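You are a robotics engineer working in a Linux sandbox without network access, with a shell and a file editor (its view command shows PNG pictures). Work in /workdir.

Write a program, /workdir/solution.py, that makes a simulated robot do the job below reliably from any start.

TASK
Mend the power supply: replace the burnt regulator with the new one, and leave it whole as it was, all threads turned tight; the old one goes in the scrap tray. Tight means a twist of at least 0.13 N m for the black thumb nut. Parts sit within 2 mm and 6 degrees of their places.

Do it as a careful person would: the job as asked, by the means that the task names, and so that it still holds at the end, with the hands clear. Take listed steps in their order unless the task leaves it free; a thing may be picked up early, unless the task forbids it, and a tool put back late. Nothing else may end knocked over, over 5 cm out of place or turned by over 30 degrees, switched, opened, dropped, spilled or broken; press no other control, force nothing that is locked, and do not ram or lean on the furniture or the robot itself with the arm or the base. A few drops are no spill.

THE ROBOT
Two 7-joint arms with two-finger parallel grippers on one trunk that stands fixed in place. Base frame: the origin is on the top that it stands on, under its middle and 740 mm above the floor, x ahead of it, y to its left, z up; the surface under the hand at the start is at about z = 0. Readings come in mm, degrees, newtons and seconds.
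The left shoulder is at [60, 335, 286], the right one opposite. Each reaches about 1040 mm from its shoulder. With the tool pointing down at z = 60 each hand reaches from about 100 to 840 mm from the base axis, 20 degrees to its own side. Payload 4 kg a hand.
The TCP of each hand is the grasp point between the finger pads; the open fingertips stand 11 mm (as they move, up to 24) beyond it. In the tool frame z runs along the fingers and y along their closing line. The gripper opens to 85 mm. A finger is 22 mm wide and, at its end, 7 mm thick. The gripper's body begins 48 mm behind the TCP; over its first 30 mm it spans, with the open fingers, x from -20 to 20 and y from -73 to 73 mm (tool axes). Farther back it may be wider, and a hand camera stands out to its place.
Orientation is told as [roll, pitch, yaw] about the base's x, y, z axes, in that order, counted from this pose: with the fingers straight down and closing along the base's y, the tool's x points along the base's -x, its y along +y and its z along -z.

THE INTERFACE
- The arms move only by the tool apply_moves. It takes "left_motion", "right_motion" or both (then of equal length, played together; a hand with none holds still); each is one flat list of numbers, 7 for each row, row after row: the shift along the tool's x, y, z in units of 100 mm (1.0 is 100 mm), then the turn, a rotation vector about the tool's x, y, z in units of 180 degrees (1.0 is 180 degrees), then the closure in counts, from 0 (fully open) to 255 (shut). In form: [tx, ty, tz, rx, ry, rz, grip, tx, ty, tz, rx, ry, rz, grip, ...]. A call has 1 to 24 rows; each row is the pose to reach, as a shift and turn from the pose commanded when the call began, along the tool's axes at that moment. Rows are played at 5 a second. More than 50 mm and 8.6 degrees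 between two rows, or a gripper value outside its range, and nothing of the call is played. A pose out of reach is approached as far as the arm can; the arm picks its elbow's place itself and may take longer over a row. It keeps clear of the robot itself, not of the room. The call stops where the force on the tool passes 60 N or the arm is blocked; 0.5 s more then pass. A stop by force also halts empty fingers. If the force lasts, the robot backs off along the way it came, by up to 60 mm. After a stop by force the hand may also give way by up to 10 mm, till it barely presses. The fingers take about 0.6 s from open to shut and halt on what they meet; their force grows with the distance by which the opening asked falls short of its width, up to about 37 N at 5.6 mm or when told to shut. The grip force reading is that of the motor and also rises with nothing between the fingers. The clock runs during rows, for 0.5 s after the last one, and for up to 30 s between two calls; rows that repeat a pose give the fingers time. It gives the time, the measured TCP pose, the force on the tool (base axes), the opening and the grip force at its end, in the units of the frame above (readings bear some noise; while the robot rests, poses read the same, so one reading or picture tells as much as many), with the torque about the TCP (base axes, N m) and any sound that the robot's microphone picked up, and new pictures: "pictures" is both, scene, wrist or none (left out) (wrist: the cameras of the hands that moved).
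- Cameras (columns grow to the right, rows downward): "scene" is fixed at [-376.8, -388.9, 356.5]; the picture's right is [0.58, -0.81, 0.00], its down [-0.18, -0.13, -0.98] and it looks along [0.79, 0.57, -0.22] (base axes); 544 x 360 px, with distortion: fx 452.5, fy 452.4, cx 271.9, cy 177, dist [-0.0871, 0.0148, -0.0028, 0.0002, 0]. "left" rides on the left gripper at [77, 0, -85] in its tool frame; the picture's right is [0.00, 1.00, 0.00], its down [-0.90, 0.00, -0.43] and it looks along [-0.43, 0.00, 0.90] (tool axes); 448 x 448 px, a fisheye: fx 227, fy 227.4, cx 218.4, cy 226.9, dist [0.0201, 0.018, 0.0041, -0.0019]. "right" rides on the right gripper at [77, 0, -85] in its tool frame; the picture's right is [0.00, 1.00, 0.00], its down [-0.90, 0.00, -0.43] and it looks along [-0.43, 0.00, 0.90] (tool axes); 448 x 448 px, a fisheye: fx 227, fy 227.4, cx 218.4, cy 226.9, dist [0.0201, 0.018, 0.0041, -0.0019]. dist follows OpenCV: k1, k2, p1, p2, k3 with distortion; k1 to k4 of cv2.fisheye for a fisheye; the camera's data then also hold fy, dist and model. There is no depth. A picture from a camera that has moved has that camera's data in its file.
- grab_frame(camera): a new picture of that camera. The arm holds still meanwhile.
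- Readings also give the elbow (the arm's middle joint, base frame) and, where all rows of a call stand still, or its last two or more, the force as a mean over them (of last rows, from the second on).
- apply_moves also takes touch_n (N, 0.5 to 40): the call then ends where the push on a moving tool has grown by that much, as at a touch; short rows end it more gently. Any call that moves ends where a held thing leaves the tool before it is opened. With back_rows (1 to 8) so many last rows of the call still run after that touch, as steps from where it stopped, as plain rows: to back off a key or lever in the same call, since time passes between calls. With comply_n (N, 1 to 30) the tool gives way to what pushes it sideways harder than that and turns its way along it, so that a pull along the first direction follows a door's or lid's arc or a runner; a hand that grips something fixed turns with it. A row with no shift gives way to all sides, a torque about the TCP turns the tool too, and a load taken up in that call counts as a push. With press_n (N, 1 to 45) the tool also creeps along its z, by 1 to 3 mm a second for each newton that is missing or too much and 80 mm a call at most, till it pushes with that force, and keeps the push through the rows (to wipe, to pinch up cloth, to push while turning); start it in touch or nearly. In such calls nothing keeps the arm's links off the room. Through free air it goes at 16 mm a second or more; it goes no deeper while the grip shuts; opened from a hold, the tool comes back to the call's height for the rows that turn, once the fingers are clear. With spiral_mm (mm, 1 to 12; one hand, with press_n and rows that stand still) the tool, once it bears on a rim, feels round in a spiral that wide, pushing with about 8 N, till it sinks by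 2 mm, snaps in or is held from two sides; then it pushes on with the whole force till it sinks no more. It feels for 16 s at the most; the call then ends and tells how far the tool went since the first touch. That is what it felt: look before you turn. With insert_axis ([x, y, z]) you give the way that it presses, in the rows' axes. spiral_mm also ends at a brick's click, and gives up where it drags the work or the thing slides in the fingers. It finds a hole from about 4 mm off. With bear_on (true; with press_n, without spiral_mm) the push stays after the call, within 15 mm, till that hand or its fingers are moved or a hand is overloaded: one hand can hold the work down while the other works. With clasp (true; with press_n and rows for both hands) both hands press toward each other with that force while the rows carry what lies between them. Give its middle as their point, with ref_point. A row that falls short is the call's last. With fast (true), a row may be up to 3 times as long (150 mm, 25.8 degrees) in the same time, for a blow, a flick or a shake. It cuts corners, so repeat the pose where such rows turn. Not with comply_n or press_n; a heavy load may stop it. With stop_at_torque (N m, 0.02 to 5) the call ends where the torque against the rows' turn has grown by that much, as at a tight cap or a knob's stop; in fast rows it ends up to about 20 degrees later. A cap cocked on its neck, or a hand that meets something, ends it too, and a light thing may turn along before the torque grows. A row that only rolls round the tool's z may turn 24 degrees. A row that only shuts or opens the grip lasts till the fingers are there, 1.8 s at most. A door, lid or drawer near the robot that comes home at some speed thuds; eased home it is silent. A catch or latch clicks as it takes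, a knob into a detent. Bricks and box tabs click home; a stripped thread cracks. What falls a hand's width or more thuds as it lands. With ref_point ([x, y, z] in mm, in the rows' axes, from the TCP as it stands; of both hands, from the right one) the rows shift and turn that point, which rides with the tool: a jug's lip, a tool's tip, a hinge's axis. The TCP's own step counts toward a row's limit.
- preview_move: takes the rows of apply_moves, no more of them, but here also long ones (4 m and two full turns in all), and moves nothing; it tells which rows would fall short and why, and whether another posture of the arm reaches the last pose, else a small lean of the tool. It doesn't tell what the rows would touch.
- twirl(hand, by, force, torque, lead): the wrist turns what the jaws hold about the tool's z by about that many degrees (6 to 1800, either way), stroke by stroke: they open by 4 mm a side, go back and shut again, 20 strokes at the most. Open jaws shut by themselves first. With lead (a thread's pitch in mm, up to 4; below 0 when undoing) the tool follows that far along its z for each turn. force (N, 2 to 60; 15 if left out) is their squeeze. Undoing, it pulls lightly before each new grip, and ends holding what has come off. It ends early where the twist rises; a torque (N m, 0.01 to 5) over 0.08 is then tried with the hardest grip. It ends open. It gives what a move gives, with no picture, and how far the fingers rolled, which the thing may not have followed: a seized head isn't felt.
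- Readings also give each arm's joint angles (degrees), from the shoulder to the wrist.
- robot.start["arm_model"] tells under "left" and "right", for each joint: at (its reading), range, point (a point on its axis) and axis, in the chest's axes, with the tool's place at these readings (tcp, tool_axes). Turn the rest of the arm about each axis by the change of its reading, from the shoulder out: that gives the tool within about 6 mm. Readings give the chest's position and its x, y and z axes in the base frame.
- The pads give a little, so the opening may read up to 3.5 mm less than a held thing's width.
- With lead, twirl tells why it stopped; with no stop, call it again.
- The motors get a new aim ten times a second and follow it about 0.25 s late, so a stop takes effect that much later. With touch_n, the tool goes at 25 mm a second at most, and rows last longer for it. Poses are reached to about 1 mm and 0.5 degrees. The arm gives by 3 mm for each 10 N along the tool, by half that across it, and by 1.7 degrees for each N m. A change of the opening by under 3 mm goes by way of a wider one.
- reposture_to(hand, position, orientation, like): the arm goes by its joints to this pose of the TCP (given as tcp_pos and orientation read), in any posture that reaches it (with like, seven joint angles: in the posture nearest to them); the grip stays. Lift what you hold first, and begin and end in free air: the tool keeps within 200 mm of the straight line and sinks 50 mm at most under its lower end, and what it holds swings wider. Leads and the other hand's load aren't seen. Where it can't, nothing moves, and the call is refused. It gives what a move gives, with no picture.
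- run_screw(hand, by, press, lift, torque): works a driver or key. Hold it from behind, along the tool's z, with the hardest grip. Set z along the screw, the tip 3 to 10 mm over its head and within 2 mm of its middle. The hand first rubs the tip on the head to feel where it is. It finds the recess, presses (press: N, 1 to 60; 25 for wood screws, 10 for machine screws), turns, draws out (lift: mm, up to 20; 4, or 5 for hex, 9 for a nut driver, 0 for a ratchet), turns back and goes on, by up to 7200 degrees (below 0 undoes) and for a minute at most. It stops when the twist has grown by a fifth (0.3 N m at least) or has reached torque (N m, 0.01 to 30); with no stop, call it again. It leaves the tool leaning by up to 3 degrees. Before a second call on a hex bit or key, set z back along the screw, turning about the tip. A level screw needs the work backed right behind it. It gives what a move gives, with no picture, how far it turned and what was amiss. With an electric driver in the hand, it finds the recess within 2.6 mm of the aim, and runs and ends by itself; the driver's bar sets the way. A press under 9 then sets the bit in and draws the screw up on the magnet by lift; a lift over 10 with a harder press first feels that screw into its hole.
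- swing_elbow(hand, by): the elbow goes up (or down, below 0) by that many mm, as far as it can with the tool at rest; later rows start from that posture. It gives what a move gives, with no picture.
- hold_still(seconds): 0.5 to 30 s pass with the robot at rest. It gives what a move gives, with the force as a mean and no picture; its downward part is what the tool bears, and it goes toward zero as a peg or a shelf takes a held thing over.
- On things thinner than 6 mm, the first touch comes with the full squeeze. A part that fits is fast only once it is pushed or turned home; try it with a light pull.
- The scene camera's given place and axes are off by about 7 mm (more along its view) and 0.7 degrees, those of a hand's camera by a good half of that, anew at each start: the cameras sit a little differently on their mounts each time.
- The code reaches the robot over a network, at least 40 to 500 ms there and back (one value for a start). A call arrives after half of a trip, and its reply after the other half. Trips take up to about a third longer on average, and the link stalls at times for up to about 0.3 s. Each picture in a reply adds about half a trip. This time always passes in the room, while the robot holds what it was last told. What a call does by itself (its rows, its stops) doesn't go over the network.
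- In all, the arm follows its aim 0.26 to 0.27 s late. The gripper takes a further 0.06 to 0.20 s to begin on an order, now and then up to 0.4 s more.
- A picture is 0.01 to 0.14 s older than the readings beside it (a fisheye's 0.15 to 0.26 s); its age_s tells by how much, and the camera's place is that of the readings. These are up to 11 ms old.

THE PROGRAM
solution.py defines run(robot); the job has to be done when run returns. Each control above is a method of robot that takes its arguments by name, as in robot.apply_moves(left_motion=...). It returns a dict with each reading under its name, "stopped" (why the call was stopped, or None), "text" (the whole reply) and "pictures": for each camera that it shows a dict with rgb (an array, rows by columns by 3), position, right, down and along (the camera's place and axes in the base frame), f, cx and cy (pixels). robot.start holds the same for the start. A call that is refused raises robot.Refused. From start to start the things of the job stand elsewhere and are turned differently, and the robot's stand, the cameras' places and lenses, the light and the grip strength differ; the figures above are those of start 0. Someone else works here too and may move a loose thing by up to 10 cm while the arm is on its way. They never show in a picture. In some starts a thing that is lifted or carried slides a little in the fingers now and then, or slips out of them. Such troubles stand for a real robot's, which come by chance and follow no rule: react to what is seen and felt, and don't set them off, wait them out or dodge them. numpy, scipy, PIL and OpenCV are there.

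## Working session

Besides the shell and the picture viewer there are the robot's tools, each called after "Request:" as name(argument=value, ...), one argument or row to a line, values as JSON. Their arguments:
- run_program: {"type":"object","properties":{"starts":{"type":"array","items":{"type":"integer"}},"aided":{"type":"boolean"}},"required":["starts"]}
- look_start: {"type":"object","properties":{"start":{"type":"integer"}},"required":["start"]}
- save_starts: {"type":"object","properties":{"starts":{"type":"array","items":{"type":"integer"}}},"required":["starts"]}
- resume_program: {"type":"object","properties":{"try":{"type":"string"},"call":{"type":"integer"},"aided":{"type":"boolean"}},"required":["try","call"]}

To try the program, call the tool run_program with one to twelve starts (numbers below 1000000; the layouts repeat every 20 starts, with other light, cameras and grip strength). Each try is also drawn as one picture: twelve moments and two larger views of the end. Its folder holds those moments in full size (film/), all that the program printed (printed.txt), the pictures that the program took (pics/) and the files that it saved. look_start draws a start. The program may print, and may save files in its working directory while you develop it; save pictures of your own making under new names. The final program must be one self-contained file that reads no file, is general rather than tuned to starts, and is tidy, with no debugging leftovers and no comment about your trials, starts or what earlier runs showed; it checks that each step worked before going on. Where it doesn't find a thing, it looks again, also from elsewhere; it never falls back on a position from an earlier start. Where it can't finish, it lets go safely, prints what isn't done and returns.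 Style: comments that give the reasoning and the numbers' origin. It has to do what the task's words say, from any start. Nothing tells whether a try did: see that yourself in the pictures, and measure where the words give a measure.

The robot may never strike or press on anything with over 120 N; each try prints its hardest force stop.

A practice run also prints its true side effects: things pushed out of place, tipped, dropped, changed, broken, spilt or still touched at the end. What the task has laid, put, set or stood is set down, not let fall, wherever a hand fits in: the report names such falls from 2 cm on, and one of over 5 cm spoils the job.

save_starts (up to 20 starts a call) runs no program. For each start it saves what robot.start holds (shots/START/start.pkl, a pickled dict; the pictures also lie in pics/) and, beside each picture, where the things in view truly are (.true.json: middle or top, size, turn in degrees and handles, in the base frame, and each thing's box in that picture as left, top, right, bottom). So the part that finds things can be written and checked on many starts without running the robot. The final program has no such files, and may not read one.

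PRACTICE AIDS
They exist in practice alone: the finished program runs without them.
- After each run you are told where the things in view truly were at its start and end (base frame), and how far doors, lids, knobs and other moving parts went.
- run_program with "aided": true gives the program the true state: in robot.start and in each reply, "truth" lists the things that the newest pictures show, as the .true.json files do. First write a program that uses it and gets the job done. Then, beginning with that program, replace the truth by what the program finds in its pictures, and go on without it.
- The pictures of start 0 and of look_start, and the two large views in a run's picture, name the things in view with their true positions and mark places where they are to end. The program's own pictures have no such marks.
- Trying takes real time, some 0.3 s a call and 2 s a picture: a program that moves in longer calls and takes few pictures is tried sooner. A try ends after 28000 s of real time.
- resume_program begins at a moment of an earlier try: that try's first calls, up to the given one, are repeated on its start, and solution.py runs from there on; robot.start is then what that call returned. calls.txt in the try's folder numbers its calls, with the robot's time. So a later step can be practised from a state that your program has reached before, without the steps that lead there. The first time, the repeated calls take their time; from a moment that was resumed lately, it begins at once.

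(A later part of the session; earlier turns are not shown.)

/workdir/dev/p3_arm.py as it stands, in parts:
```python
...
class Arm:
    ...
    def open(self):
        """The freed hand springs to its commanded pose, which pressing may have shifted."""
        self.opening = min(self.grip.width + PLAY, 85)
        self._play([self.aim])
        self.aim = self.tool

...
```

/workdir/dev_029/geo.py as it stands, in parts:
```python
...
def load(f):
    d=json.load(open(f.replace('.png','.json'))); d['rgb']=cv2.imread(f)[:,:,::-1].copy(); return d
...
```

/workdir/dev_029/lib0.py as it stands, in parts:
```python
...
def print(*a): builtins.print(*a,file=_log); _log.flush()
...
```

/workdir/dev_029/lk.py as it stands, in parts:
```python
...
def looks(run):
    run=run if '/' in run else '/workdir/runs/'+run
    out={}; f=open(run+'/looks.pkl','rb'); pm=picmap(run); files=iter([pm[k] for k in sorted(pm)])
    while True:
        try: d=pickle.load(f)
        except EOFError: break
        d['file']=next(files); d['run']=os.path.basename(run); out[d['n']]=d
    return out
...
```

Request:
run_program(
  starts=[140,141,142,143,144,145,146,147,148,149,150,151],
  aided=false,
)

```text
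start 140: the program ran to its end; ended at 1001 s after 604 calls; force stops 0; side effects: none; picture: runs/028_start140/film.png
truly, at the start (base frame, mm): power supply case middle [285.0, 149.0, 55.0], turned -100.0 degrees; regulator middle [160.0, 57.0, 7.0], turned 171.0 degrees; supply cover middle [290.0, 148.0, 84.0], turned -100.0 degrees; black thumb nut middle [299.0, 199.0, 109.0], turned -100.0 degrees; black thumb nut middle [282.0, 96.0, 109.0], turned -100.0 degrees; scrap tray top [307.0, -84.0, 4.0], turned -44.0 degrees; scrap tray middle [307.0, -84.0, 13.0], turned -44.0 degrees; power supply leaflet middle [565.0, 116.0, 133.0], turned -93.0 degrees; oscilloscope time knob middle [576.0, 489.0, 115.0], turned to 0.0 degrees (shut 0.0, open 270.0); oscilloscope scale knob middle [574.0, 531.0, 115.0], turned to 0.0 degrees (shut 0.0, open 270.0); fifth socket switch middle [756.0, 435.0, 337.0], turned to -7.0 degrees (shut -7.0, open 7.0); oscilloscope level knob middle [575.0, 511.0, 72.0], turned to 0.0 degrees (shut 0.0, open 270.0)
truly, at the end (base frame, mm): power supply case middle [284.0, 148.0, 55.0], turned -100.0 degrees; regulator middle [290.0, 148.0, 55.0], turned 80.0 degrees; supply cover middle [290.0, 147.0, 84.0], turned -100.0 degrees; black thumb nut middle [299.0, 198.0, 109.0], turned 97.0 degrees; black thumb nut middle [281.0, 96.0, 109.0], turned 124.0 degrees; burnt regulator middle [306.0, -84.0, 11.0], turned -134.0 degrees; scrap tray top [307.0, -84.0, 4.0], turned -44.0 degrees; scrap tray middle [307.0, -84.0, 13.0], turned -44.0 degrees; power supply leaflet middle [565.0, 116.0, 133.0], turned -93.0 degrees; oscilloscope middle [644.0, 620.0, 80.0], turned -87.0 degrees
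truly, parts that move: oscilloscope time knob turns from 0 (shut) to 270 (open) degrees: 0 at the start, 0 to 0 on the way, 0 at the end; oscilloscope scale knob turns from 0 (shut) to 270 (open) degrees: 0 at the start, 0 to 0 on the way, 0 at the end; fifth socket switch turns from -7 (shut) to 7 (open) degrees: -7 at the start, -7 to -7 on the way, -7 at the end; oscilloscope level knob turns from 0 (shut) to 270 (open) degrees: 0 at the start, 0 to 0 on the way, 0 at the end; tool box lid turns from 0 (shut) to 105 (open) degrees: -0 at the start, -0 to -0 on the way, -0 at the end
Trying again: the heat sink has moved.
Trying again: the heat sink was not where it was last seen.
Done: the new regulator is in, the supply is closed, and the burnt one is in the scrap tray.

start 141: the program ran to its end; ended at 1177 s after 612 calls; force stops 0; side effects: none; picture: runs/028_start141/film.png
truly, at the start (base frame, mm): power supply case middle [274.0, 233.0, 55.0], turned -92.0 degrees; regulator middle [354.0, 48.0, 7.0], turned -39.0 degrees; supply cover middle [280.0, 233.0, 84.0], turned -92.0 degrees; black thumb nut middle [282.0, 285.0, 109.0], turned -92.0 degrees; black thumb nut middle [278.0, 181.0, 109.0], turned -92.0 degrees; scrap tray top [434.0, -160.0, 4.0], turned -90.0 degrees; power supply leaflet middle [537.0, 183.0, 133.0], turned -88.0 degrees; oscilloscope scale knob middle [674.0, 531.0, 115.0], turned to 0.0 degrees (shut 0.0, open 270.0); oscilloscope time knob middle [676.0, 489.0, 115.0], turned to 0.0 degrees (shut 0.0, open 270.0); scrap tray middle [434.0, -160.0, 13.0], turned -90.0 degrees; oscilloscope level knob middle [675.0, 511.0, 72.0], turned to 0.0 degrees (shut 0.0, open 270.0); fifth socket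 switch middle [856.0, 435.0, 337.0], turned to -7.0 degrees (shut -7.0, open 7.0); sixth socket switch middle [856.0, 405.0, 337.0], turned to 7.0 degrees (shut -7.0, open 7.0); oscilloscope middle [744.0, 620.0, 80.0], turned -87.0 degrees
truly, at the end (base frame, mm): power supply case middle [274.0, 233.0, 55.0], turned -92.0 degrees; regulator middle [281.0, 233.0, 55.0], turned 88.0 degrees; supply cover middle [280.0, 233.0, 84.0], turned -92.0 degrees; black thumb nut middle [282.0, 285.0, 109.0], turned 58.0 degrees; black thumb nut middle [279.0, 181.0, 109.0], turned -54.0 degrees; burnt regulator middle [436.0, -158.0, 11.0], turned -134.0 degrees; scrap tray top [434.0, -160.0, 4.0], turned -90.0 degrees; power supply leaflet middle [537.0, 183.0, 133.0], turned -88.0 degrees; oscilloscope scale knob middle [674.0, 531.0, 115.0], turned to 0.0 degrees (shut 0.0, open 270.0); oscilloscope time knob middle [676.0, 489.0, 115.0], turned to 0.0 degrees (shut 0.0, open 270.0)
truly, parts that move: oscilloscope scale knob turns from 0 (shut) to 270 (open) degrees: 0 at the start, 0 to 0 on the way, 0 at the end; oscilloscope time knob turns from 0 (shut) to 270 (open) degrees: 0 at the start, 0 to 0 on the way, 0 at the end; oscilloscope level knob turns from 0 (shut) to 270 (open) degrees: 0 at the start, 0 to 0 on the way, 0 at the end; fifth socket switch turns from -7 (shut) to 7 (open) degrees: -7 at the start, -7 to -7 on the way, -7 at the end; sixth socket switch turns from -7 (shut) to 7 (open) degrees: 7 at the start, 7 to 7 on the way, 7 at the end; tool box lid turns from 0 (shut) to 105 (open) degrees: -0 at the start, -0 to -0 on the way, -0 at the end
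Done: the new regulator is in, the supply is closed, and the burnt one is in the scrap tray.

start 142: the program ran to its end; ended at 1237 s after 616 calls; force stops 0; side effects: none; picture: runs/028_start142/film.png
truly, at the start (base frame, mm): power supply case middle [327.0, 224.0, 55.0], turned -47.0 degrees; regulator middle [281.0, -35.0, 7.0], turned -12.0 degrees; supply cover middle [332.0, 228.0, 84.0], turned -47.0 degrees; black thumb nut middle [296.0, 266.0, 109.0], turned -47.0 degrees; black thumb nut middle [367.0, 190.0, 109.0], turned -47.0 degrees; scrap tray top [384.0, -60.0, 4.0], turned -90.0 degrees; oscilloscope time knob middle [626.0, 589.0, 115.0], turned to 0.0 degrees (shut 0.0, open 270.0); oscilloscope scale knob middle [624.0, 631.0, 115.0], turned to 0.0 degrees (shut 0.0, open 270.0); oscilloscope level knob middle [625.0, 611.0, 72.0], turned to 0.0 degrees (shut 0.0, open 270.0); scrap tray middle [384.0, -60.0, 13.0], turned -90.0 degrees; power supply leaflet middle [647.0, 189.0, 133.0], turned -90.0 degrees; oscilloscope middle [694.0, 720.0, 80.0], turned -87.0 degrees
truly, at the end (base frame, mm): power supply case middle [327.0, 223.0, 55.0], turned -47.0 degrees; regulator middle [331.0, 227.0, 55.0], turned 133.0 degrees; supply cover middle [332.0, 227.0, 84.0], turned -47.0 degrees; black thumb nut middle [296.0, 265.0, 109.0], turned 101.0 degrees; black thumb nut middle [367.0, 189.0, 109.0], turned 43.0 degrees; burnt regulator middle [386.0, -61.0, 11.0], turned -135.0 degrees; scrap tray top [384.0, -60.0, 4.0], turned -90.0 degrees; power supply leaflet middle [647.0, 189.0, 133.0], turned -90.0 degrees; scrap tray middle [384.0, -60.0, 13.0], turned -90.0 degrees; oscilloscope time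 knob middle [626.0, 589.0, 115.0], turned to 0.0 degrees (shut 0.0, open 270.0); oscilloscope level knob middle [625.0, 611.0, 72.0], turned to 0.0 degrees (shut 0.0, open 270.0)
truly, parts that move: oscilloscope time knob turns from 0 (shut) to 270 (open) degrees: 0 at the start, 0 to 0 on the way, 0 at the end; oscilloscope scale knob turns from 0 (shut) to 270 (open) degrees: 0 at the start, 0 to 0 on the way, 0 at the end; oscilloscope level knob turns from 0 (shut) to 270 (open) degrees: 0 at the start, 0 to 0 on the way, 0 at the end; tool box lid turns from 0 (shut) to 105 (open) degrees: -0 at the start, -0 to -0 on the way, -0 at the end
Done: the new regulator is in, the supply is closed, and the burnt one is in the scrap tray.

start 143: the program ran to its end; ended at 999 s after 589 calls; force stops 0; side effects: none; picture: runs/028_start143/film.png
truly, at the start (base frame, mm): power supply case middle [235.0, 141.0, 55.0], turned -119.0 degrees; regulator middle [264.0, -29.0, 7.0], turned -116.0 degrees; supply cover middle [241.0, 138.0, 84.0], turned -119.0 degrees; black thumb nut middle [266.0, 184.0, 109.0], turned -119.0 degrees; black thumb nut middle [215.0, 93.0, 109.0], turned -119.0 degrees; scrap tray top [384.0, -160.0, 4.0], turned -90.0 degrees; oscilloscope time knob middle [626.0, 489.0, 115.0], turned to 0.0 degrees (shut 0.0, open 270.0); oscilloscope scale knob middle [624.0, 531.0, 115.0], turned to 0.0 degrees (shut 0.0, open 270.0); oscilloscope level knob middle [625.0, 511.0, 72.0], turned to 0.0 degrees (shut 0.0, open 270.0); power supply leaflet middle [625.0, 53.0, 133.0], turned -88.0 degrees; oscilloscope middle [694.0, 620.0, 80.0], turned -87.0 degrees; scrap tray middle [384.0, -160.0, 13.0], turned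 -90.0 degrees; tool box lid middle [663.0, -380.0, 167.0], turned to -0.0 degrees (shut 0.0, open 105.0)
truly, at the end (base frame, mm): power supply case middle [235.0, 141.0, 55.0], turned -119.0 degrees; regulator middle [241.0, 138.0, 55.0], turned 61.0 degrees; supply cover middle [240.0, 138.0, 84.0], turned -119.0 degrees; black thumb nut middle [265.0, 183.0, 109.0], turned 37.0 degrees; black thumb nut middle [215.0, 93.0, 109.0], turned 15.0 degrees; burnt regulator middle [385.0, -157.0, 11.0], turned -135.0 degrees; scrap tray top [384.0, -160.0, 4.0], turned -90.0 degrees; oscilloscope scale knob middle [624.0, 531.0, 115.0], turned to 0.0 degrees (shut 0.0, open 270.0); oscilloscope time knob middle [626.0, 489.0, 115.0], turned to 0.0 degrees (shut 0.0, open 270.0); scrap tray middle [384.0, -160.0, 13.0], turned -90.0 degrees; oscilloscope level knob middle [625.0, 511.0, 72.0], turned to 0.0 degrees (shut 0.0, open 270.0)
truly, parts that move: oscilloscope time knob turns from 0 (shut) to 270 (open) degrees: 0 at the start, 0 to 0 on the way, 0 at the end; oscilloscope scale knob turns from 0 (shut) to 270 (open) degrees: 0 at the start, 0 to 0 on the way, 0 at the end; oscilloscope level knob turns from 0 (shut) to 270 (open) degrees: 0 at the start, 0 to 0 on the way, 0 at the end; tool box lid turns from 0 (shut) to 105 (open) degrees: -0 at the start, -0 to -0 on the way, -0 at the end
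Done: the new regulator is in, the supply is closed, and the burnt one is in the scrap tray.

start 144: the program ran to its end; ended at 1320 s after 689 calls; force stops 0; side effects: none; picture: runs/028_start144/film.png
truly, at the start (base frame, mm): power supply case middle [284.0, 233.0, 55.0], turned -114.0 degrees; regulator middle [194.0, -42.0, 7.0], turned 133.0 degrees; supply cover middle [290.0, 230.0, 84.0], turned -114.0 degrees; black thumb nut middle [311.0, 278.0, 109.0], turned -114.0 degrees; black thumb nut middle [269.0, 183.0, 109.0], turned -114.0 degrees; scrap tray top [352.0, 27.0, 4.0], turned -170.0 degrees; power supply leaflet middle [577.0, 4.0, 133.0], turned -91.0 degrees; scrap tray middle [352.0, 27.0, 13.0], turned -170.0 degrees; oscilloscope scale knob middle [674.0, 481.0, 115.0], turned to 0.0 degrees (shut 0.0, open 270.0); oscilloscope time knob middle [676.0, 439.0, 115.0], turned to 0.0 degrees (shut 0.0, open 270.0); oscilloscope level knob middle [675.0, 461.0, 72.0], turned to 0.0 degrees (shut 0.0, open 270.0)
truly, at the end (base frame, mm): power supply case middle [285.0, 233.0, 55.0], turned -113.0 degrees; regulator middle [291.0, 231.0, 55.0], turned 67.0 degrees; supply cover middle [290.0, 231.0, 84.0], turned -114.0 degrees; black thumb nut middle [311.0, 278.0, 109.0], turned 124.0 degrees; black thumb nut middle [270.0, 183.0, 109.0], turned -32.0 degrees; burnt regulator middle [353.0, 29.0, 11.0], turned -126.0 degrees; scrap tray top [352.0, 27.0, 4.0], turned -170.0 degrees; scrap tray middle [352.0, 27.0, 13.0], turned -170.0 degrees; power supply leaflet middle [577.0, 4.0, 133.0], turned -91.0 degrees; oscilloscope scale knob middle [674.0, 481.0, 115.0], turned to 0.0 degrees (shut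 0.0, open 270.0)
truly, parts that move: oscilloscope scale knob turns from 0 (shut) to 270 (open) degrees: 0 at the start, 0 to 0 on the way, 0 at the end; oscilloscope time knob turns from 0 (shut) to 270 (open) degrees: 0 at the start, 0 to 0 on the way, 0 at the end; oscilloscope level knob turns from 0 (shut) to 270 (open) degrees: 0 at the start, 0 to 0 on the way, 0 at the end
Trying again: the new regulator slipped out.
Trying again: the second nut has moved.
Trying again: the second nut was not where it was last seen.
Done: the new regulator is in, the supply is closed, and the burnt one is in the scrap tray.

start 145: the program ran to its end; ended at 946 s after 577 calls; force stops 0; side effects: none; picture: runs/028_start145/film.png
truly, at the start (base frame, mm): power supply case middle [445.0, 241.0, 55.0], turned -76.0 degrees; regulator middle [279.0, -47.0, 7.0], turned 174.0 degrees; supply cover middle [450.0, 243.0, 84.0], turned -76.0 degrees; black thumb nut middle [438.0, 293.0, 109.0], turned -76.0 degrees; black thumb nut middle [463.0, 192.0, 109.0], turned -76.0 degrees; scrap tray top [413.0, -37.0, 4.0], turned 170.0 degrees; oscilloscope time knob middle [676.0, 539.0, 115.0], turned to 0.0 degrees (shut 0.0, open 270.0); oscilloscope scale knob middle [674.0, 581.0, 115.0], turned to 0.0 degrees (shut 0.0, open 270.0); oscilloscope level knob middle [675.0, 561.0, 72.0], turned to 0.0 degrees (shut 0.0, open 270.0); scrap tray middle [413.0, -37.0, 13.0], turned 170.0 degrees; sixth socket switch middle [856.0, 455.0, 337.0], turned to 7.0 degrees (shut -7.0, open 7.0); fifth socket switch middle [856.0, 485.0, 337.0], turned to -7.0 degrees (shut -7.0, open 7.0); oscilloscope middle [744.0, 670.0, 80.0], turned -87.0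 degrees
truly, at the end (base frame, mm): power supply case middle [444.0, 241.0, 55.0], turned -76.0 degrees; supply cover middle [450.0, 243.0, 84.0], turned -76.0 degrees; black thumb nut middle [437.0, 293.0, 109.0], turned 46.0 degrees; black thumb nut middle [462.0, 192.0, 109.0], turned -51.0 degrees; burnt regulator middle [412.0, -39.0, 11.0], turned -55.0 degrees; scrap tray top [413.0, -37.0, 4.0], turned 170.0 degrees; power supply leaflet middle [684.0, 161.0, 133.0], turned -82.0 degrees; scrap tray middle [413.0, -37.0, 13.0], turned 170.0 degrees; oscilloscope time knob middle [676.0, 539.0, 115.0], turned to 0.0 degrees (shut 0.0, open 270.0)
truly, parts that move: oscilloscope time knob turns from 0 (shut) to 270 (open) degrees: 0 at the start, 0 to 0 on the way, 0 at the end; oscilloscope scale knob turns from 0 (shut) to 270 (open) degrees: 0 at the start, 0 to 0 on the way, 0 at the end; oscilloscope level knob turns from 0 (shut) to 270 (open) degrees: 0 at the start, 0 to 0 on the way, 0 at the end; sixth socket switch turns from -7 (shut) to 7 (open) degrees: 7 at the start, 7 to 7 on the way, 7 at the end; fifth socket switch turns from -7 (shut) to 7 (open) degrees: -7 at the start, -7 to -7 on the way, -7 at the end; tool box lid turns from 0 (shut) to 105 (open) degrees: -0 at the start, -0 to -0 on the way, -0 at the end; oscilloscope power button slides from 0 (shut) to 2 (open) mm: -0 at the start, -0 to -0 on the way, -0 at the end
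Done: the new regulator is in, the supply is closed, and the burnt one is in the scrap tray.

start 146: the program ran to its end; ended at 1245 s after 764 calls; force stops 0; side effects: none; picture: runs/028_start146/film.png
truly, at the start (base frame, mm): power supply case middle [196.0, 91.0, 55.0], turned -66.0 degrees; regulator middle [394.0, -157.0, 7.0], turned 104.0 degrees; supply cover middle [202.0, 94.0, 84.0], turned -66.0 degrees; black thumb nut middle [181.0, 141.0, 109.0], turned -66.0 degrees; black thumb nut middle [223.0, 46.0, 109.0], turned -66.0 degrees; scrap tray top [434.0, -310.0, 4.0], turned -90.0 degrees; oscilloscope time knob middle [676.0, 339.0, 115.0], turned to 0.0 degrees (shut 0.0, open 270.0); oscilloscope scale knob middle [674.0, 381.0, 115.0], turned to 0.0 degrees (shut 0.0, open 270.0); oscilloscope level knob middle [675.0, 361.0, 72.0], turned to 0.0 degrees (shut 0.0, open 270.0); power supply leaflet middle [589.0, 70.0, 133.0], turned -96.0 degrees; oscilloscope middle [744.0, 470.0, 80.0], turned -87.0 degrees; scrap tray middle [434.0, -310.0, 13.0], turned -90.0 degrees; sixth socket switch middle [856.0, 255.0, 337.0], turned to 7.0 degrees (shut -7.0, open 7.0)
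truly, at the end (base frame, mm): power supply case middle [195.0, 89.0, 55.0], turned -66.0 degrees; regulator middle [200.0, 91.0, 55.0], turned 114.0 degrees; supply cover middle [200.0, 92.0, 84.0], turned -66.0 degrees; black thumb nut middle [179.0, 139.0, 109.0], turned 3.0 degrees; black thumb nut middle [222.0, 44.0, 109.0], turned 79.0 degrees; burnt regulator middle [429.0, -300.0, 11.0], turned 179.0 degrees; scrap tray top [434.0, -310.0, 4.0], turned -90.0 degrees; power supply leaflet middle [589.0, 70.0, 133.0], turned -96.0 degrees
truly, parts that move: oscilloscope time knob turns from 0 (shut) to 270 (open) degrees: 0 at the start, 0 to 0 on the way, 0 at the end; oscilloscope scale knob turns from 0 (shut) to 270 (open) degrees: 0 at the start, 0 to 0 on the way, 0 at the end; oscilloscope level knob turns from 0 (shut) to 270 (open) degrees: 0 at the start, 0 to 0 on the way, 0 at the end; sixth socket switch turns from -7 (shut) to 7 (open) degrees: 7 at the start, 7 to 7 on the way, 7 at the end; tool box lid turns from 0 (shut) to 105 (open) degrees: -0 at the start, -0 to -0 on the way, -0 at the end
Trying again: the new regulator does not go home.
Trying again: the new regulator does not go home.
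Trying again: the new regulator does not go home.
Trying again: the new regulator does not go home.
Trying again: the new regulator does not go home.
Done: the new regulator is in, the supply is closed, and the burnt one is in the scrap tray.

start 147: the program ran to its end; ended at 1104 s after 588 calls; force stops 0; side effects: none; picture: runs/028_start147/film.png
truly, at the start (base frame, mm): power supply case middle [264.0, 27.0, 55.0], turned -69.0 degrees; regulator middle [175.0, -150.0, 7.0], turned 122.0 degrees; supply cover middle [270.0, 29.0, 84.0], turned -69.0 degrees; black thumb nut middle [251.0, 77.0, 109.0], turned -69.0 degrees; black thumb nut middle [289.0, -20.0, 109.0], turned -69.0 degrees; scrap tray top [307.0, -163.0, 4.0], turned -85.0 degrees; oscilloscope time knob middle [576.0, 389.0, 115.0], turned to 0.0 degrees (shut 0.0, open 270.0); power supply leaflet middle [552.0, 47.0, 133.0], turned -69.0 degrees; oscilloscope scale knob middle [574.0, 431.0, 115.0], turned to 0.0 degrees (shut 0.0, open 270.0); sixth socket switch middle [756.0, 305.0, 337.0], turned to 7.0 degrees (shut -7.0, open 7.0); fifth socket switch middle [756.0, 335.0, 337.0], turned to -7.0 degrees (shut -7.0, open 7.0); oscilloscope level knob middle [575.0, 411.0, 72.0], turned to 0.0 degrees (shut 0.0, open 270.0); scrap tray middle [307.0, -163.0, 13.0], turned -85.0 degrees; oscilloscope middle [644.0, 520.0, 80.0], turned -87.0 degrees; tool box lid middle [613.0, -480.0, 167.0], turned to -0.0 degrees (shut 0.0, open 105.0)
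truly, at the end (base frame, mm): power supply case middle [264.0, 28.0, 55.0], turned -69.0 degrees; supply cover middle [269.0, 30.0, 84.0], turned -69.0 degrees; black thumb nut middle [251.0, 79.0, 109.0], turned -20.0 degrees; black thumb nut middle [288.0, -19.0, 109.0], turned 64.0 degrees; burnt regulator middle [307.0, -162.0, 11.0], turned -86.0 degrees; scrap tray top [307.0, -163.0, 4.0], turned -85.0 degrees; scrap tray middle [307.0, -163.0, 13.0], turned -85.0 degrees; power supply leaflet middle [552.0, 47.0, 133.0], turned -69.0 degrees; tool box lid middle [613.0, -480.0, 167.0], turned to -0.0 degrees (shut 0.0, open 105.0); tool box middle [614.0, -480.0, 62.0], turned -92.0 degrees
truly, parts that move: oscilloscope time knob turns from 0 (shut) to 270 (open) degrees: 0 at the start, 0 to 0 on the way, 0 at the end; oscilloscope scale knob turns from 0 (shut) to 270 (open) degrees: 0 at the start, 0 to 0 on the way, 0 at the end; sixth socket switch turns from -7 (shut) to 7 (open) degrees: 7 at the start, 7 to 7 on the way, 7 at the end; fifth socket switch turns from -7 (shut) to 7 (open) degrees: -7 at the start, -7 to -7 on the way, -7 at the end; oscilloscope level knob turns from 0 (shut) to 270 (open) degrees: 0 at the start, 0 to 0 on the way, 0 at the end; tool box lid turns from 0 (shut) to 105 (open) degrees: -0 at the start, -0 to -0 on the way, -0 at the end; oscilloscope power button slides from 0 (shut) to 2 (open) mm: -0 at the start, -0 to -0 on the way, -0 at the end
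Done: the new regulator is in, the supply is closed, and the burnt one is in the scrap tray.

start 148: the program ran to its end; ended at 1145 s after 625 calls; force stops 0; side effects: none; picture: runs/028_start148/film.png
truly, at the start (base frame, mm): power supply case middle [389.0, 138.0, 55.0], turned -95.0 degrees; regulator middle [383.0, -17.0, 7.0], turned 103.0 degrees; supply cover middle [395.0, 137.0, 84.0], turned -95.0 degrees; black thumb nut middle [399.0, 189.0, 109.0], turned -95.0 degrees; black thumb nut middle [391.0, 86.0, 109.0], turned -95.0 degrees; scrap tray top [303.0, -171.0, 4.0], turned 164.0 degrees; oscilloscope time knob middle [676.0, 439.0, 115.0], turned to 0.0 degrees (shut 0.0, open 270.0); oscilloscope scale knob middle [674.0, 481.0, 115.0], turned to 0.0 degrees (shut 0.0, open 270.0); oscilloscope level knob middle [675.0, 461.0, 72.0], turned to 0.0 degrees (shut 0.0, open 270.0); scrap tray middle [303.0, -171.0, 13.0], turned 164.0 degrees; sixth socket switch middle [856.0, 355.0, 337.0], turned to 7.0 degrees (shut -7.0, open 7.0); oscilloscope middle [744.0, 570.0, 80.0], turned -87.0 degrees; power supply leaflet middle [683.0, 86.0, 133.0], turned -80.0 degrees; tool box lid middle [713.0, -430.0, 167.0], turned to -0.0 degrees (shut 0.0, open 105.0)
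truly, at the end (base frame, mm): power supply case middle [389.0, 138.0, 55.0], turned -94.0 degrees; supply cover middle [394.0, 138.0, 84.0], turned -94.0 degrees; black thumb nut middle [399.0, 190.0, 109.0], turned 32.0 degrees; black thumb nut middle [390.0, 86.0, 109.0], turned 67.0 degrees; burnt regulator middle [303.0, -171.0, 11.0], turned -60.0 degrees; scrap tray top [303.0, -171.0, 4.0], turned 164.0 degrees; power supply leaflet middle [683.0, 86.0, 133.0], turned -80.0 degrees; scrap tray middle [303.0, -171.0, 13.0], turned 164.0 degrees
truly, parts that move: oscilloscope time knob turns from 0 (shut) to 270 (open) degrees: 0 at the start, 0 to 0 on the way, 0 at the end; oscilloscope scale knob turns from 0 (shut) to 270 (open) degrees: 0 at the start, 0 to 0 on the way, 0 at the end; oscilloscope level knob turns from 0 (shut) to 270 (open) degrees: 0 at the start, 0 to 0 on the way, 0 at the end; sixth socket switch turns from -7 (shut) to 7 (open) degrees: 7 at the start, 7 to 7 on the way, 7 at the end; tool box lid turns from 0 (shut) to 105 (open) degrees: -0 at the start, -0 to -0 on the way, -0 at the end
Trying again: the cover has moved.
Trying again: the cover was not where it was last seen.
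Done: the new regulator is in, the supply is closed, and the burnt one is in the scrap tray.

start 149: the program ran to its end; ended at 1225 s after 711 calls; force stops 0; side effects: none; picture: runs/028_start149/film.png
truly, at the start (base frame, mm): power supply case middle [304.0, -57.0, 55.0], turned 10.0 degrees; regulator middle [71.0, -80.0, 7.0], turned -17.0 degrees; supply cover middle [303.0, -51.0, 84.0], turned 10.0 degrees; black thumb nut middle [252.0, -61.0, 109.0], turned 10.0 degrees; black thumb nut middle [354.0, -42.0, 109.0], turned 10.0 degrees; scrap tray top [16.0, 160.0, 4.0], turned 90.0 degrees
truly, at the end (base frame, mm): power supply case middle [305.0, -57.0, 55.0], turned 10.0 degrees; supply cover middle [303.0, -51.0, 84.0], turned 10.0 degrees; black thumb nut middle [252.0, -60.0, 109.0], turned 62.0 degrees; black thumb nut middle [355.0, -41.0, 109.0], turned 161.0 degrees; burnt regulator middle [16.0, 161.0, 11.0], turned 90.0 degrees; scrap tray top [16.0, 160.0, 4.0], turned 90.0 degrees; scrap tray middle [16.0, 160.0, 13.0], turned 90.0 degrees
truly, parts that move: tool box lid turns from 0 (shut) to 105 (open) degrees: -0 at the start, -0 to -0 on the way, -0 at the end
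Trying again: the new regulator needs another look.
Done: the new regulator is in, the supply is closed, and the burnt one is in the scrap tray.

start 150: the program ran to its end; ended at 997 s after 640 calls; force stops 0; side effects: none; picture: runs/028_start150/film.png
truly, at the start (base frame, mm): power supply case middle [133.0, 131.0, 55.0], turned -105.0 degrees; regulator middle [277.0, -248.0, 7.0], turned -89.0 degrees; supply cover middle [139.0, 129.0, 84.0], turned -105.0 degrees; black thumb nut middle [153.0, 179.0, 109.0], turned -105.0 degrees; black thumb nut middle [126.0, 79.0, 109.0], turned -105.0 degrees; scrap tray top [282.0, -105.0, 4.0], turned 54.0 degrees; oscilloscope scale knob middle [574.0, 481.0, 115.0], turned to 0.0 degrees (shut 0.0, open 270.0); oscilloscope time knob middle [576.0, 439.0, 115.0], turned to 0.0 degrees (shut 0.0, open 270.0); oscilloscope middle [644.0, 570.0, 80.0], turned -87.0 degrees; oscilloscope level knob middle [575.0, 461.0, 72.0], turned to 0.0 degrees (shut 0.0, open 270.0); power supply leaflet middle [593.0, 49.0, 133.0], turned -89.0 degrees; scrap tray middle [282.0, -105.0, 13.0], turned 54.0 degrees; fifth socket switch middle [756.0, 385.0, 337.0], turned to -7.0 degrees (shut -7.0, open 7.0)
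truly, at the end (base frame, mm): power supply case middle [133.0, 130.0, 55.0], turned -105.0 degrees; supply cover middle [139.0, 128.0, 84.0], turned -105.0 degrees; black thumb nut middle [153.0, 178.0, 109.0], turned 61.0 degrees; black thumb nut middle [125.0, 78.0, 109.0], turned 41.0 degrees; burnt regulator middle [287.0, -103.0, 11.0], turned -126.0 degrees; scrap tray top [282.0, -105.0, 4.0], turned 54.0 degrees; scrap tray middle [282.0, -105.0, 13.0], turned 54.0 degrees; oscilloscope time knob middle [576.0, 439.0, 115.0], turned to 0.0 degrees (shut 0.0, open 270.0); oscilloscope level knob middle [575.0, 461.0, 72.0], turned to 0.0 degrees (shut 0.0, open 270.0); oscilloscope middle [644.0, 570.0, 80.0], turned -87.0 degrees
truly, parts that move: oscilloscope scale knob turns from 0 (shut) to 270 (open) degrees: 0 at the start, 0 to 0 on the way, 0 at the end; oscilloscope time knob turns from 0 (shut) to 270 (open) degrees: 0 at the start, 0 to 0 on the way, 0 at the end; oscilloscope level knob turns from 0 (shut) to 270 (open) degrees: 0 at the start, 0 to 0 on the way, 0 at the end; fifth socket switch turns from -7 (shut) to 7 (open) degrees: -7 at the start, -7 to -7 on the way, -7 at the end; oscilloscope power button slides from 0 (shut) to 2 (open) mm: -0 at the start, -0 to -0 on the way, -0 at the end; tool box lid turns from 0 (shut) to 105 (open) degrees: -0 at the start, -0 to -0 on the way, -0 at the end
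Trying again: the first nut has moved.
Trying again: the first nut was not where it was last seen.
Done: the new regulator is in, the supply is closed, and the burnt one is in the scrap tray.

start 151: the program ran to its end; ended at 1524 s after 808 calls; force stops 0; side effects: none; picture: runs/028_start151/film.png
truly, at the start (base frame, mm): power supply case middle [344.0, 230.0, 55.0], turned -22.0 degrees; regulator middle [216.0, 52.0, 7.0], turned -60.0 degrees; supply cover middle [346.0, 236.0, 84.0], turned -22.0 degrees; black thumb nut middle [298.0, 255.0, 109.0], turned -22.0 degrees; black thumb nut middle [395.0, 217.0, 109.0], turned -22.0 degrees; scrap tray top [358.0, 3.0, 4.0], turned 95.0 degrees; scrap tray middle [358.0, 3.0, 13.0], turned 95.0 degrees; oscilloscope scale knob middle [674.0, 581.0, 115.0], turned to 0.0 degrees (shut 0.0, open 270.0); oscilloscope time knob middle [676.0, 539.0, 115.0], turned to 0.0 degrees (shut 0.0, open 270.0); oscilloscope level knob middle [675.0, 561.0, 72.0], turned to 0.0 degrees (shut 0.0, open 270.0); power supply leaflet middle [641.0, 122.0, 133.0], turned -97.0 degrees; oscilloscope middle [744.0, 670.0, 80.0], turned -87.0 degrees; oscilloscope power button middle [669.0, 791.0, 19.0], slid to -0.0 (shut 0.0, open 2.0)
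truly, at the end (base frame, mm): power supply case middle [343.0, 229.0, 55.0], turned -21.0 degrees; regulator middle [346.0, 235.0, 55.0], turned 159.0 degrees; heat sink middle [346.0, 235.0, 76.0], turned -20.0 degrees; cooling fan middle [346.0, 235.0, 91.0], turned -20.0 degrees; supply cover middle [345.0, 235.0, 84.0], turned -20.0 degrees; black thumb nut middle [297.0, 253.0, 109.0], turned 141.0 degrees; black thumb nut middle [394.0, 217.0, 109.0], turned -113.0 degrees; burnt regulator middle [359.0, 4.0, 11.0], turned 51.0 degrees; scrap tray top [358.0, 3.0, 4.0], turned 95.0 degrees; power supply leaflet middle [641.0, 122.0, 133.0], turned -97.0 degrees; scrap tray middle [358.0, 3.0, 13.0], turned 95.0 degrees; oscilloscope scale knob middle [674.0, 581.0, 115.0], turned to 0.0 degrees (shut 0.0, open 270.0); oscilloscope time knob middle [676.0, 539.0, 115.0], turned to 0.0 degrees (shut 0.0, open 270.0)
truly, parts that move: oscilloscope scale knob turns from 0 (shut) to 270 (open) degrees: 0 at the start, 0 to 0 on the way, 0 at the end; oscilloscope time knob turns from 0 (shut) to 270 (open) degrees: 0 at the start, 0 to 0 on the way, 0 at the end; oscilloscope level knob turns from 0 (shut) to 270 (open) degrees: 0 at the start, 0 to 0 on the way, 0 at the end; oscilloscope power button slides from 0 (shut) to 2 (open) mm: -0 at the start, -0 to -0 on the way, -0 at the end; tool box lid turns from 0 (shut) to 105 (open) degrees: -0 at the start, -0 to -0 on the way, -0 at the end
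Trying again: the burnt regulator slipped out.
Trying again: the burnt regulator needs another look.
Trying again: the hand's way is barred.
Trying again: the burnt regulator needs another look.
Trying again: the fan has moved.
Trying again: the fan was not where it was last seen.
Done: the new regulator is in, the supply is closed, and the burnt one is in the scrap tray.
```

```bash
cd /workdir; cp solution.py solution_028.py; ls runs/028_start146; ls runs/028_start146/pics | wc -l; cat runs/028_start146/printed.txt
```

```text
calls.txt
film
film.png
pics
printed.txt
solution.py
192
Trying again: the new regulator does not go home.
Trying again: the new regulator does not go home.
Trying again: the new regulator does not go home.
Trying again: the new regulator does not go home.
Trying again: the new regulator does not go home.
Done: the new regulator is in, the supply is closed, and the burnt one is in the scrap tray.
```

View /workdir/runs/028_start146/film.png

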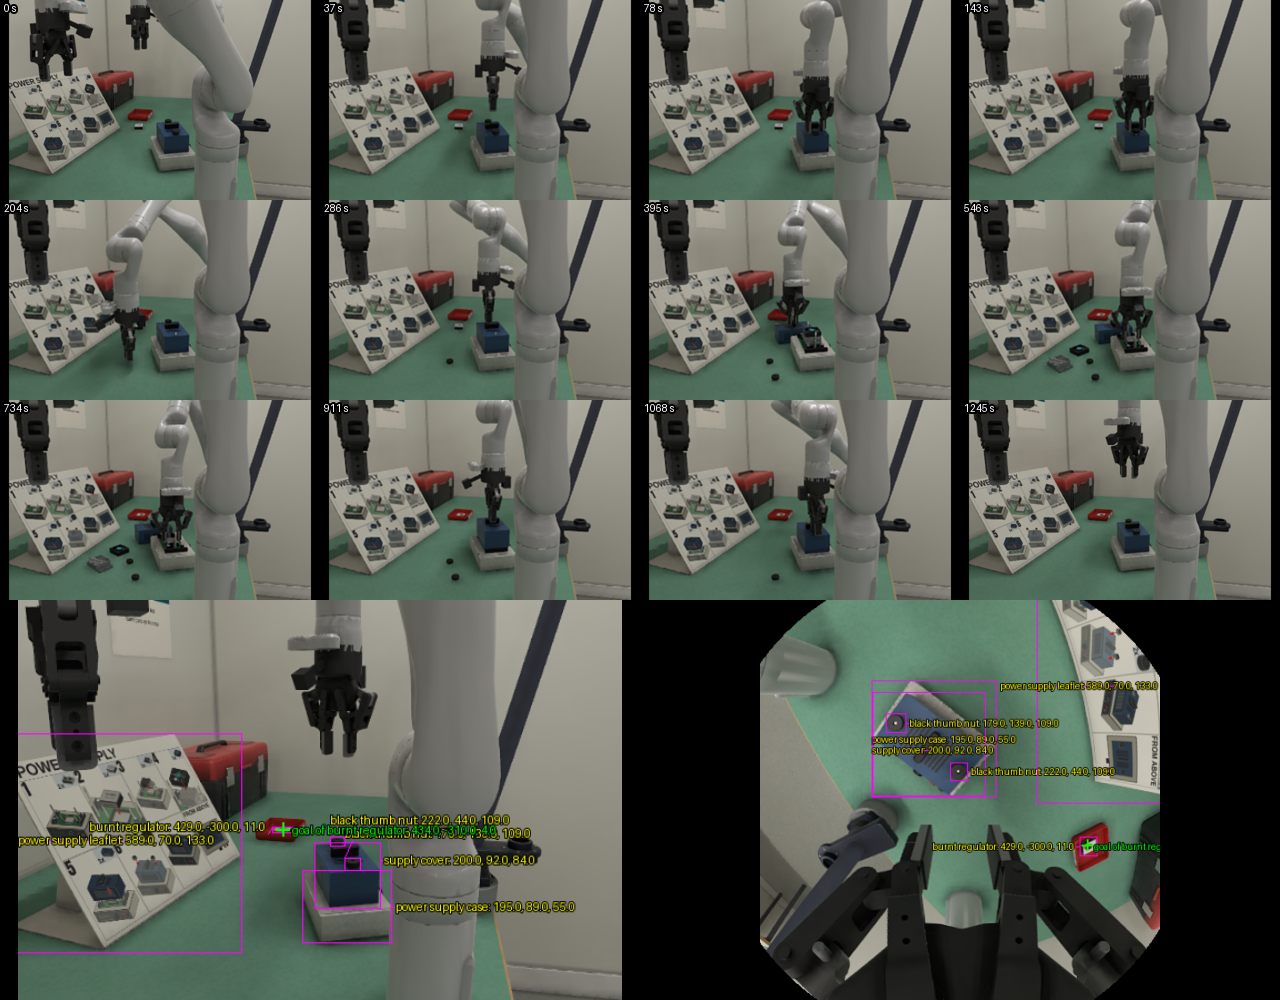

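```bash
cd /workdir; python3 - <<'EOF'
import pickle,glob
for d in sorted(glob.glob('runs/022_*'))[:12]:
    f=open(d+'/looks.pkl','rb'); seen=[]
    try:
        while True:
            L=pickle.load(f)
            T={t['name']:t for t in L['truth'] if 'centre' in t}
            if 'power supply case' in T:
                for n in ('burnt regulator','regulator','heat sink','cooling fan','supply cover'):
                    if n in T and abs(T[n]['centre'][2]-{'burnt regulator':55,'regulator':55,'heat sink':76,'cooling fan':90.5,'supply cover':84}[n])<1:
                        k=(n,round((T[n]['yaw']-T['power supply case']['yaw'])%360/10)*10%360)
                        if k not in seen: seen.append(k)
    except EOFError: pass
    print(d,seen)
EOF
awk 'NR>=345 && NR<=420' runs/028_start146/calls.txt | cut -c1-220
```

```text
runs/022_start80 [('supply cover', 0), ('heat sink', 0), ('cooling fan', 0), ('burnt regulator', 0), ('regulator', 0)]
runs/022_start81 [('supply cover', 0)]
runs/022_start82 [('supply cover', 0), ('heat sink', 0), ('cooling fan', 0), ('burnt regulator', 0), ('regulator', 0)]
runs/022_start83 [('supply cover', 0), ('heat sink', 0), ('cooling fan', 0), ('burnt regulator', 0), ('regulator', 0)]
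runs/022_start84 [('supply cover', 0), ('heat sink', 0), ('cooling fan', 0), ('burnt regulator', 0), ('regulator', 0)]
runs/022_start85 [('supply cover', 0), ('heat sink', 0), ('cooling fan', 0), ('burnt regulator', 0), ('regulator', 0)]
runs/022_start86 [('supply cover', 0), ('heat sink', 0), ('cooling fan', 0), ('burnt regulator', 0), ('regulator', 0)]
runs/022_start87 [('supply cover', 0), ('heat sink', 0), ('cooling fan', 0), ('burnt regulator', 0), ('regulator', 0)]
runs/022_start88 [('supply cover', 0), ('heat sink', 0), ('cooling fan', 0), ('burnt regulator', 0), ('regulator', 0)]
runs/022_start89 [('supply cover', 0), ('heat sink', 0), ('cooling fan', 0), ('burnt regulator', 0), ('regulator', 0)]
runs/022_start90 [('supply cover', 0), ('heat sink', 0), ('cooling fan', 0), ('burnt regulator', 0), ('regulator', 0)]
runs/022_start91 [('supply cover', 0), ('heat sink', 0), ('cooling fan', 0), ('burnt regulator', 0), ('regulator', 0)]
345 550.7 s grab_frame
346 568.0 s apply_moves
347 568.9 s apply_moves
348 569.0 s grab_frame
349 585.9 s apply_moves
350 586.7 s apply_moves
351 586.8 s grab_frame
352 589.4 s apply_moves
353 589.5 s preview_move
354 589.7 s preview_move
355 591.1 s apply_moves
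356 591.2 s preview_move
357 592.7 s apply_moves
358 593.5 s apply_moves
359 593.6 s grab_frame
360 594.9 s apply_moves
361 595.9 s apply_moves
362 599.4 s apply_moves
363 600.2 s apply_moves
364 600.4 s grab_frame
365 601.8 s apply_moves
366 602.9 s apply_moves
367 603.7 s apply_moves
368 603.8 s grab_frame
369 605.5 s apply_moves
370 606.4 s apply_moves
371 606.5 s grab_frame
372 617.0 s apply_moves
373 617.8 s apply_moves
374 618.0 s grab_frame
375 635.3 s apply_moves
376 636.1 s apply_moves
377 636.2 s grab_frame
378 638.7 s apply_moves
379 638.9 s preview_move
380 639.0 s preview_move
381 640.5 s apply_moves
382 640.6 s preview_move
383 642.0 s apply_moves
384 642.9 s apply_moves
385 643.0 s grab_frame
386 646.7 s apply_moves
387 647.5 s apply_moves
388 648.4 s apply_moves
389 648.5 s grab_frame
390 649.9 s apply_moves
391 651.1 s apply_moves
392 651.9 s apply_moves
393 652.0 s grab_frame
394 654.0 s apply_moves
395 654.8 s apply_moves
396 654.9 s grab_frame
397 666.4 s apply_moves
398 667.2 s apply_moves
399 667.3 s grab_frame
400 684.6 s apply_moves
401 685.4 s apply_moves
402 685.6 s grab_frame
403 688.1 s apply_moves
404 688.2 s preview_move
405 688.4 s preview_move
406 689.8 s apply_moves
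407 689.9 s preview_move
408 691.4 s apply_moves
409 692.2 s apply_moves
410 692.3 s grab_frame
411 696.0 s apply_moves
412 696.8 s apply_moves
413 697.7 s apply_moves
414 697.8 s grab_frame
415 699.2 s apply_moves
416 700.4 s apply_moves
417 701.2 s apply_moves
418 701.4 s grab_frame
419 703.1 s apply_moves
420 703.9 s apply_moves
```

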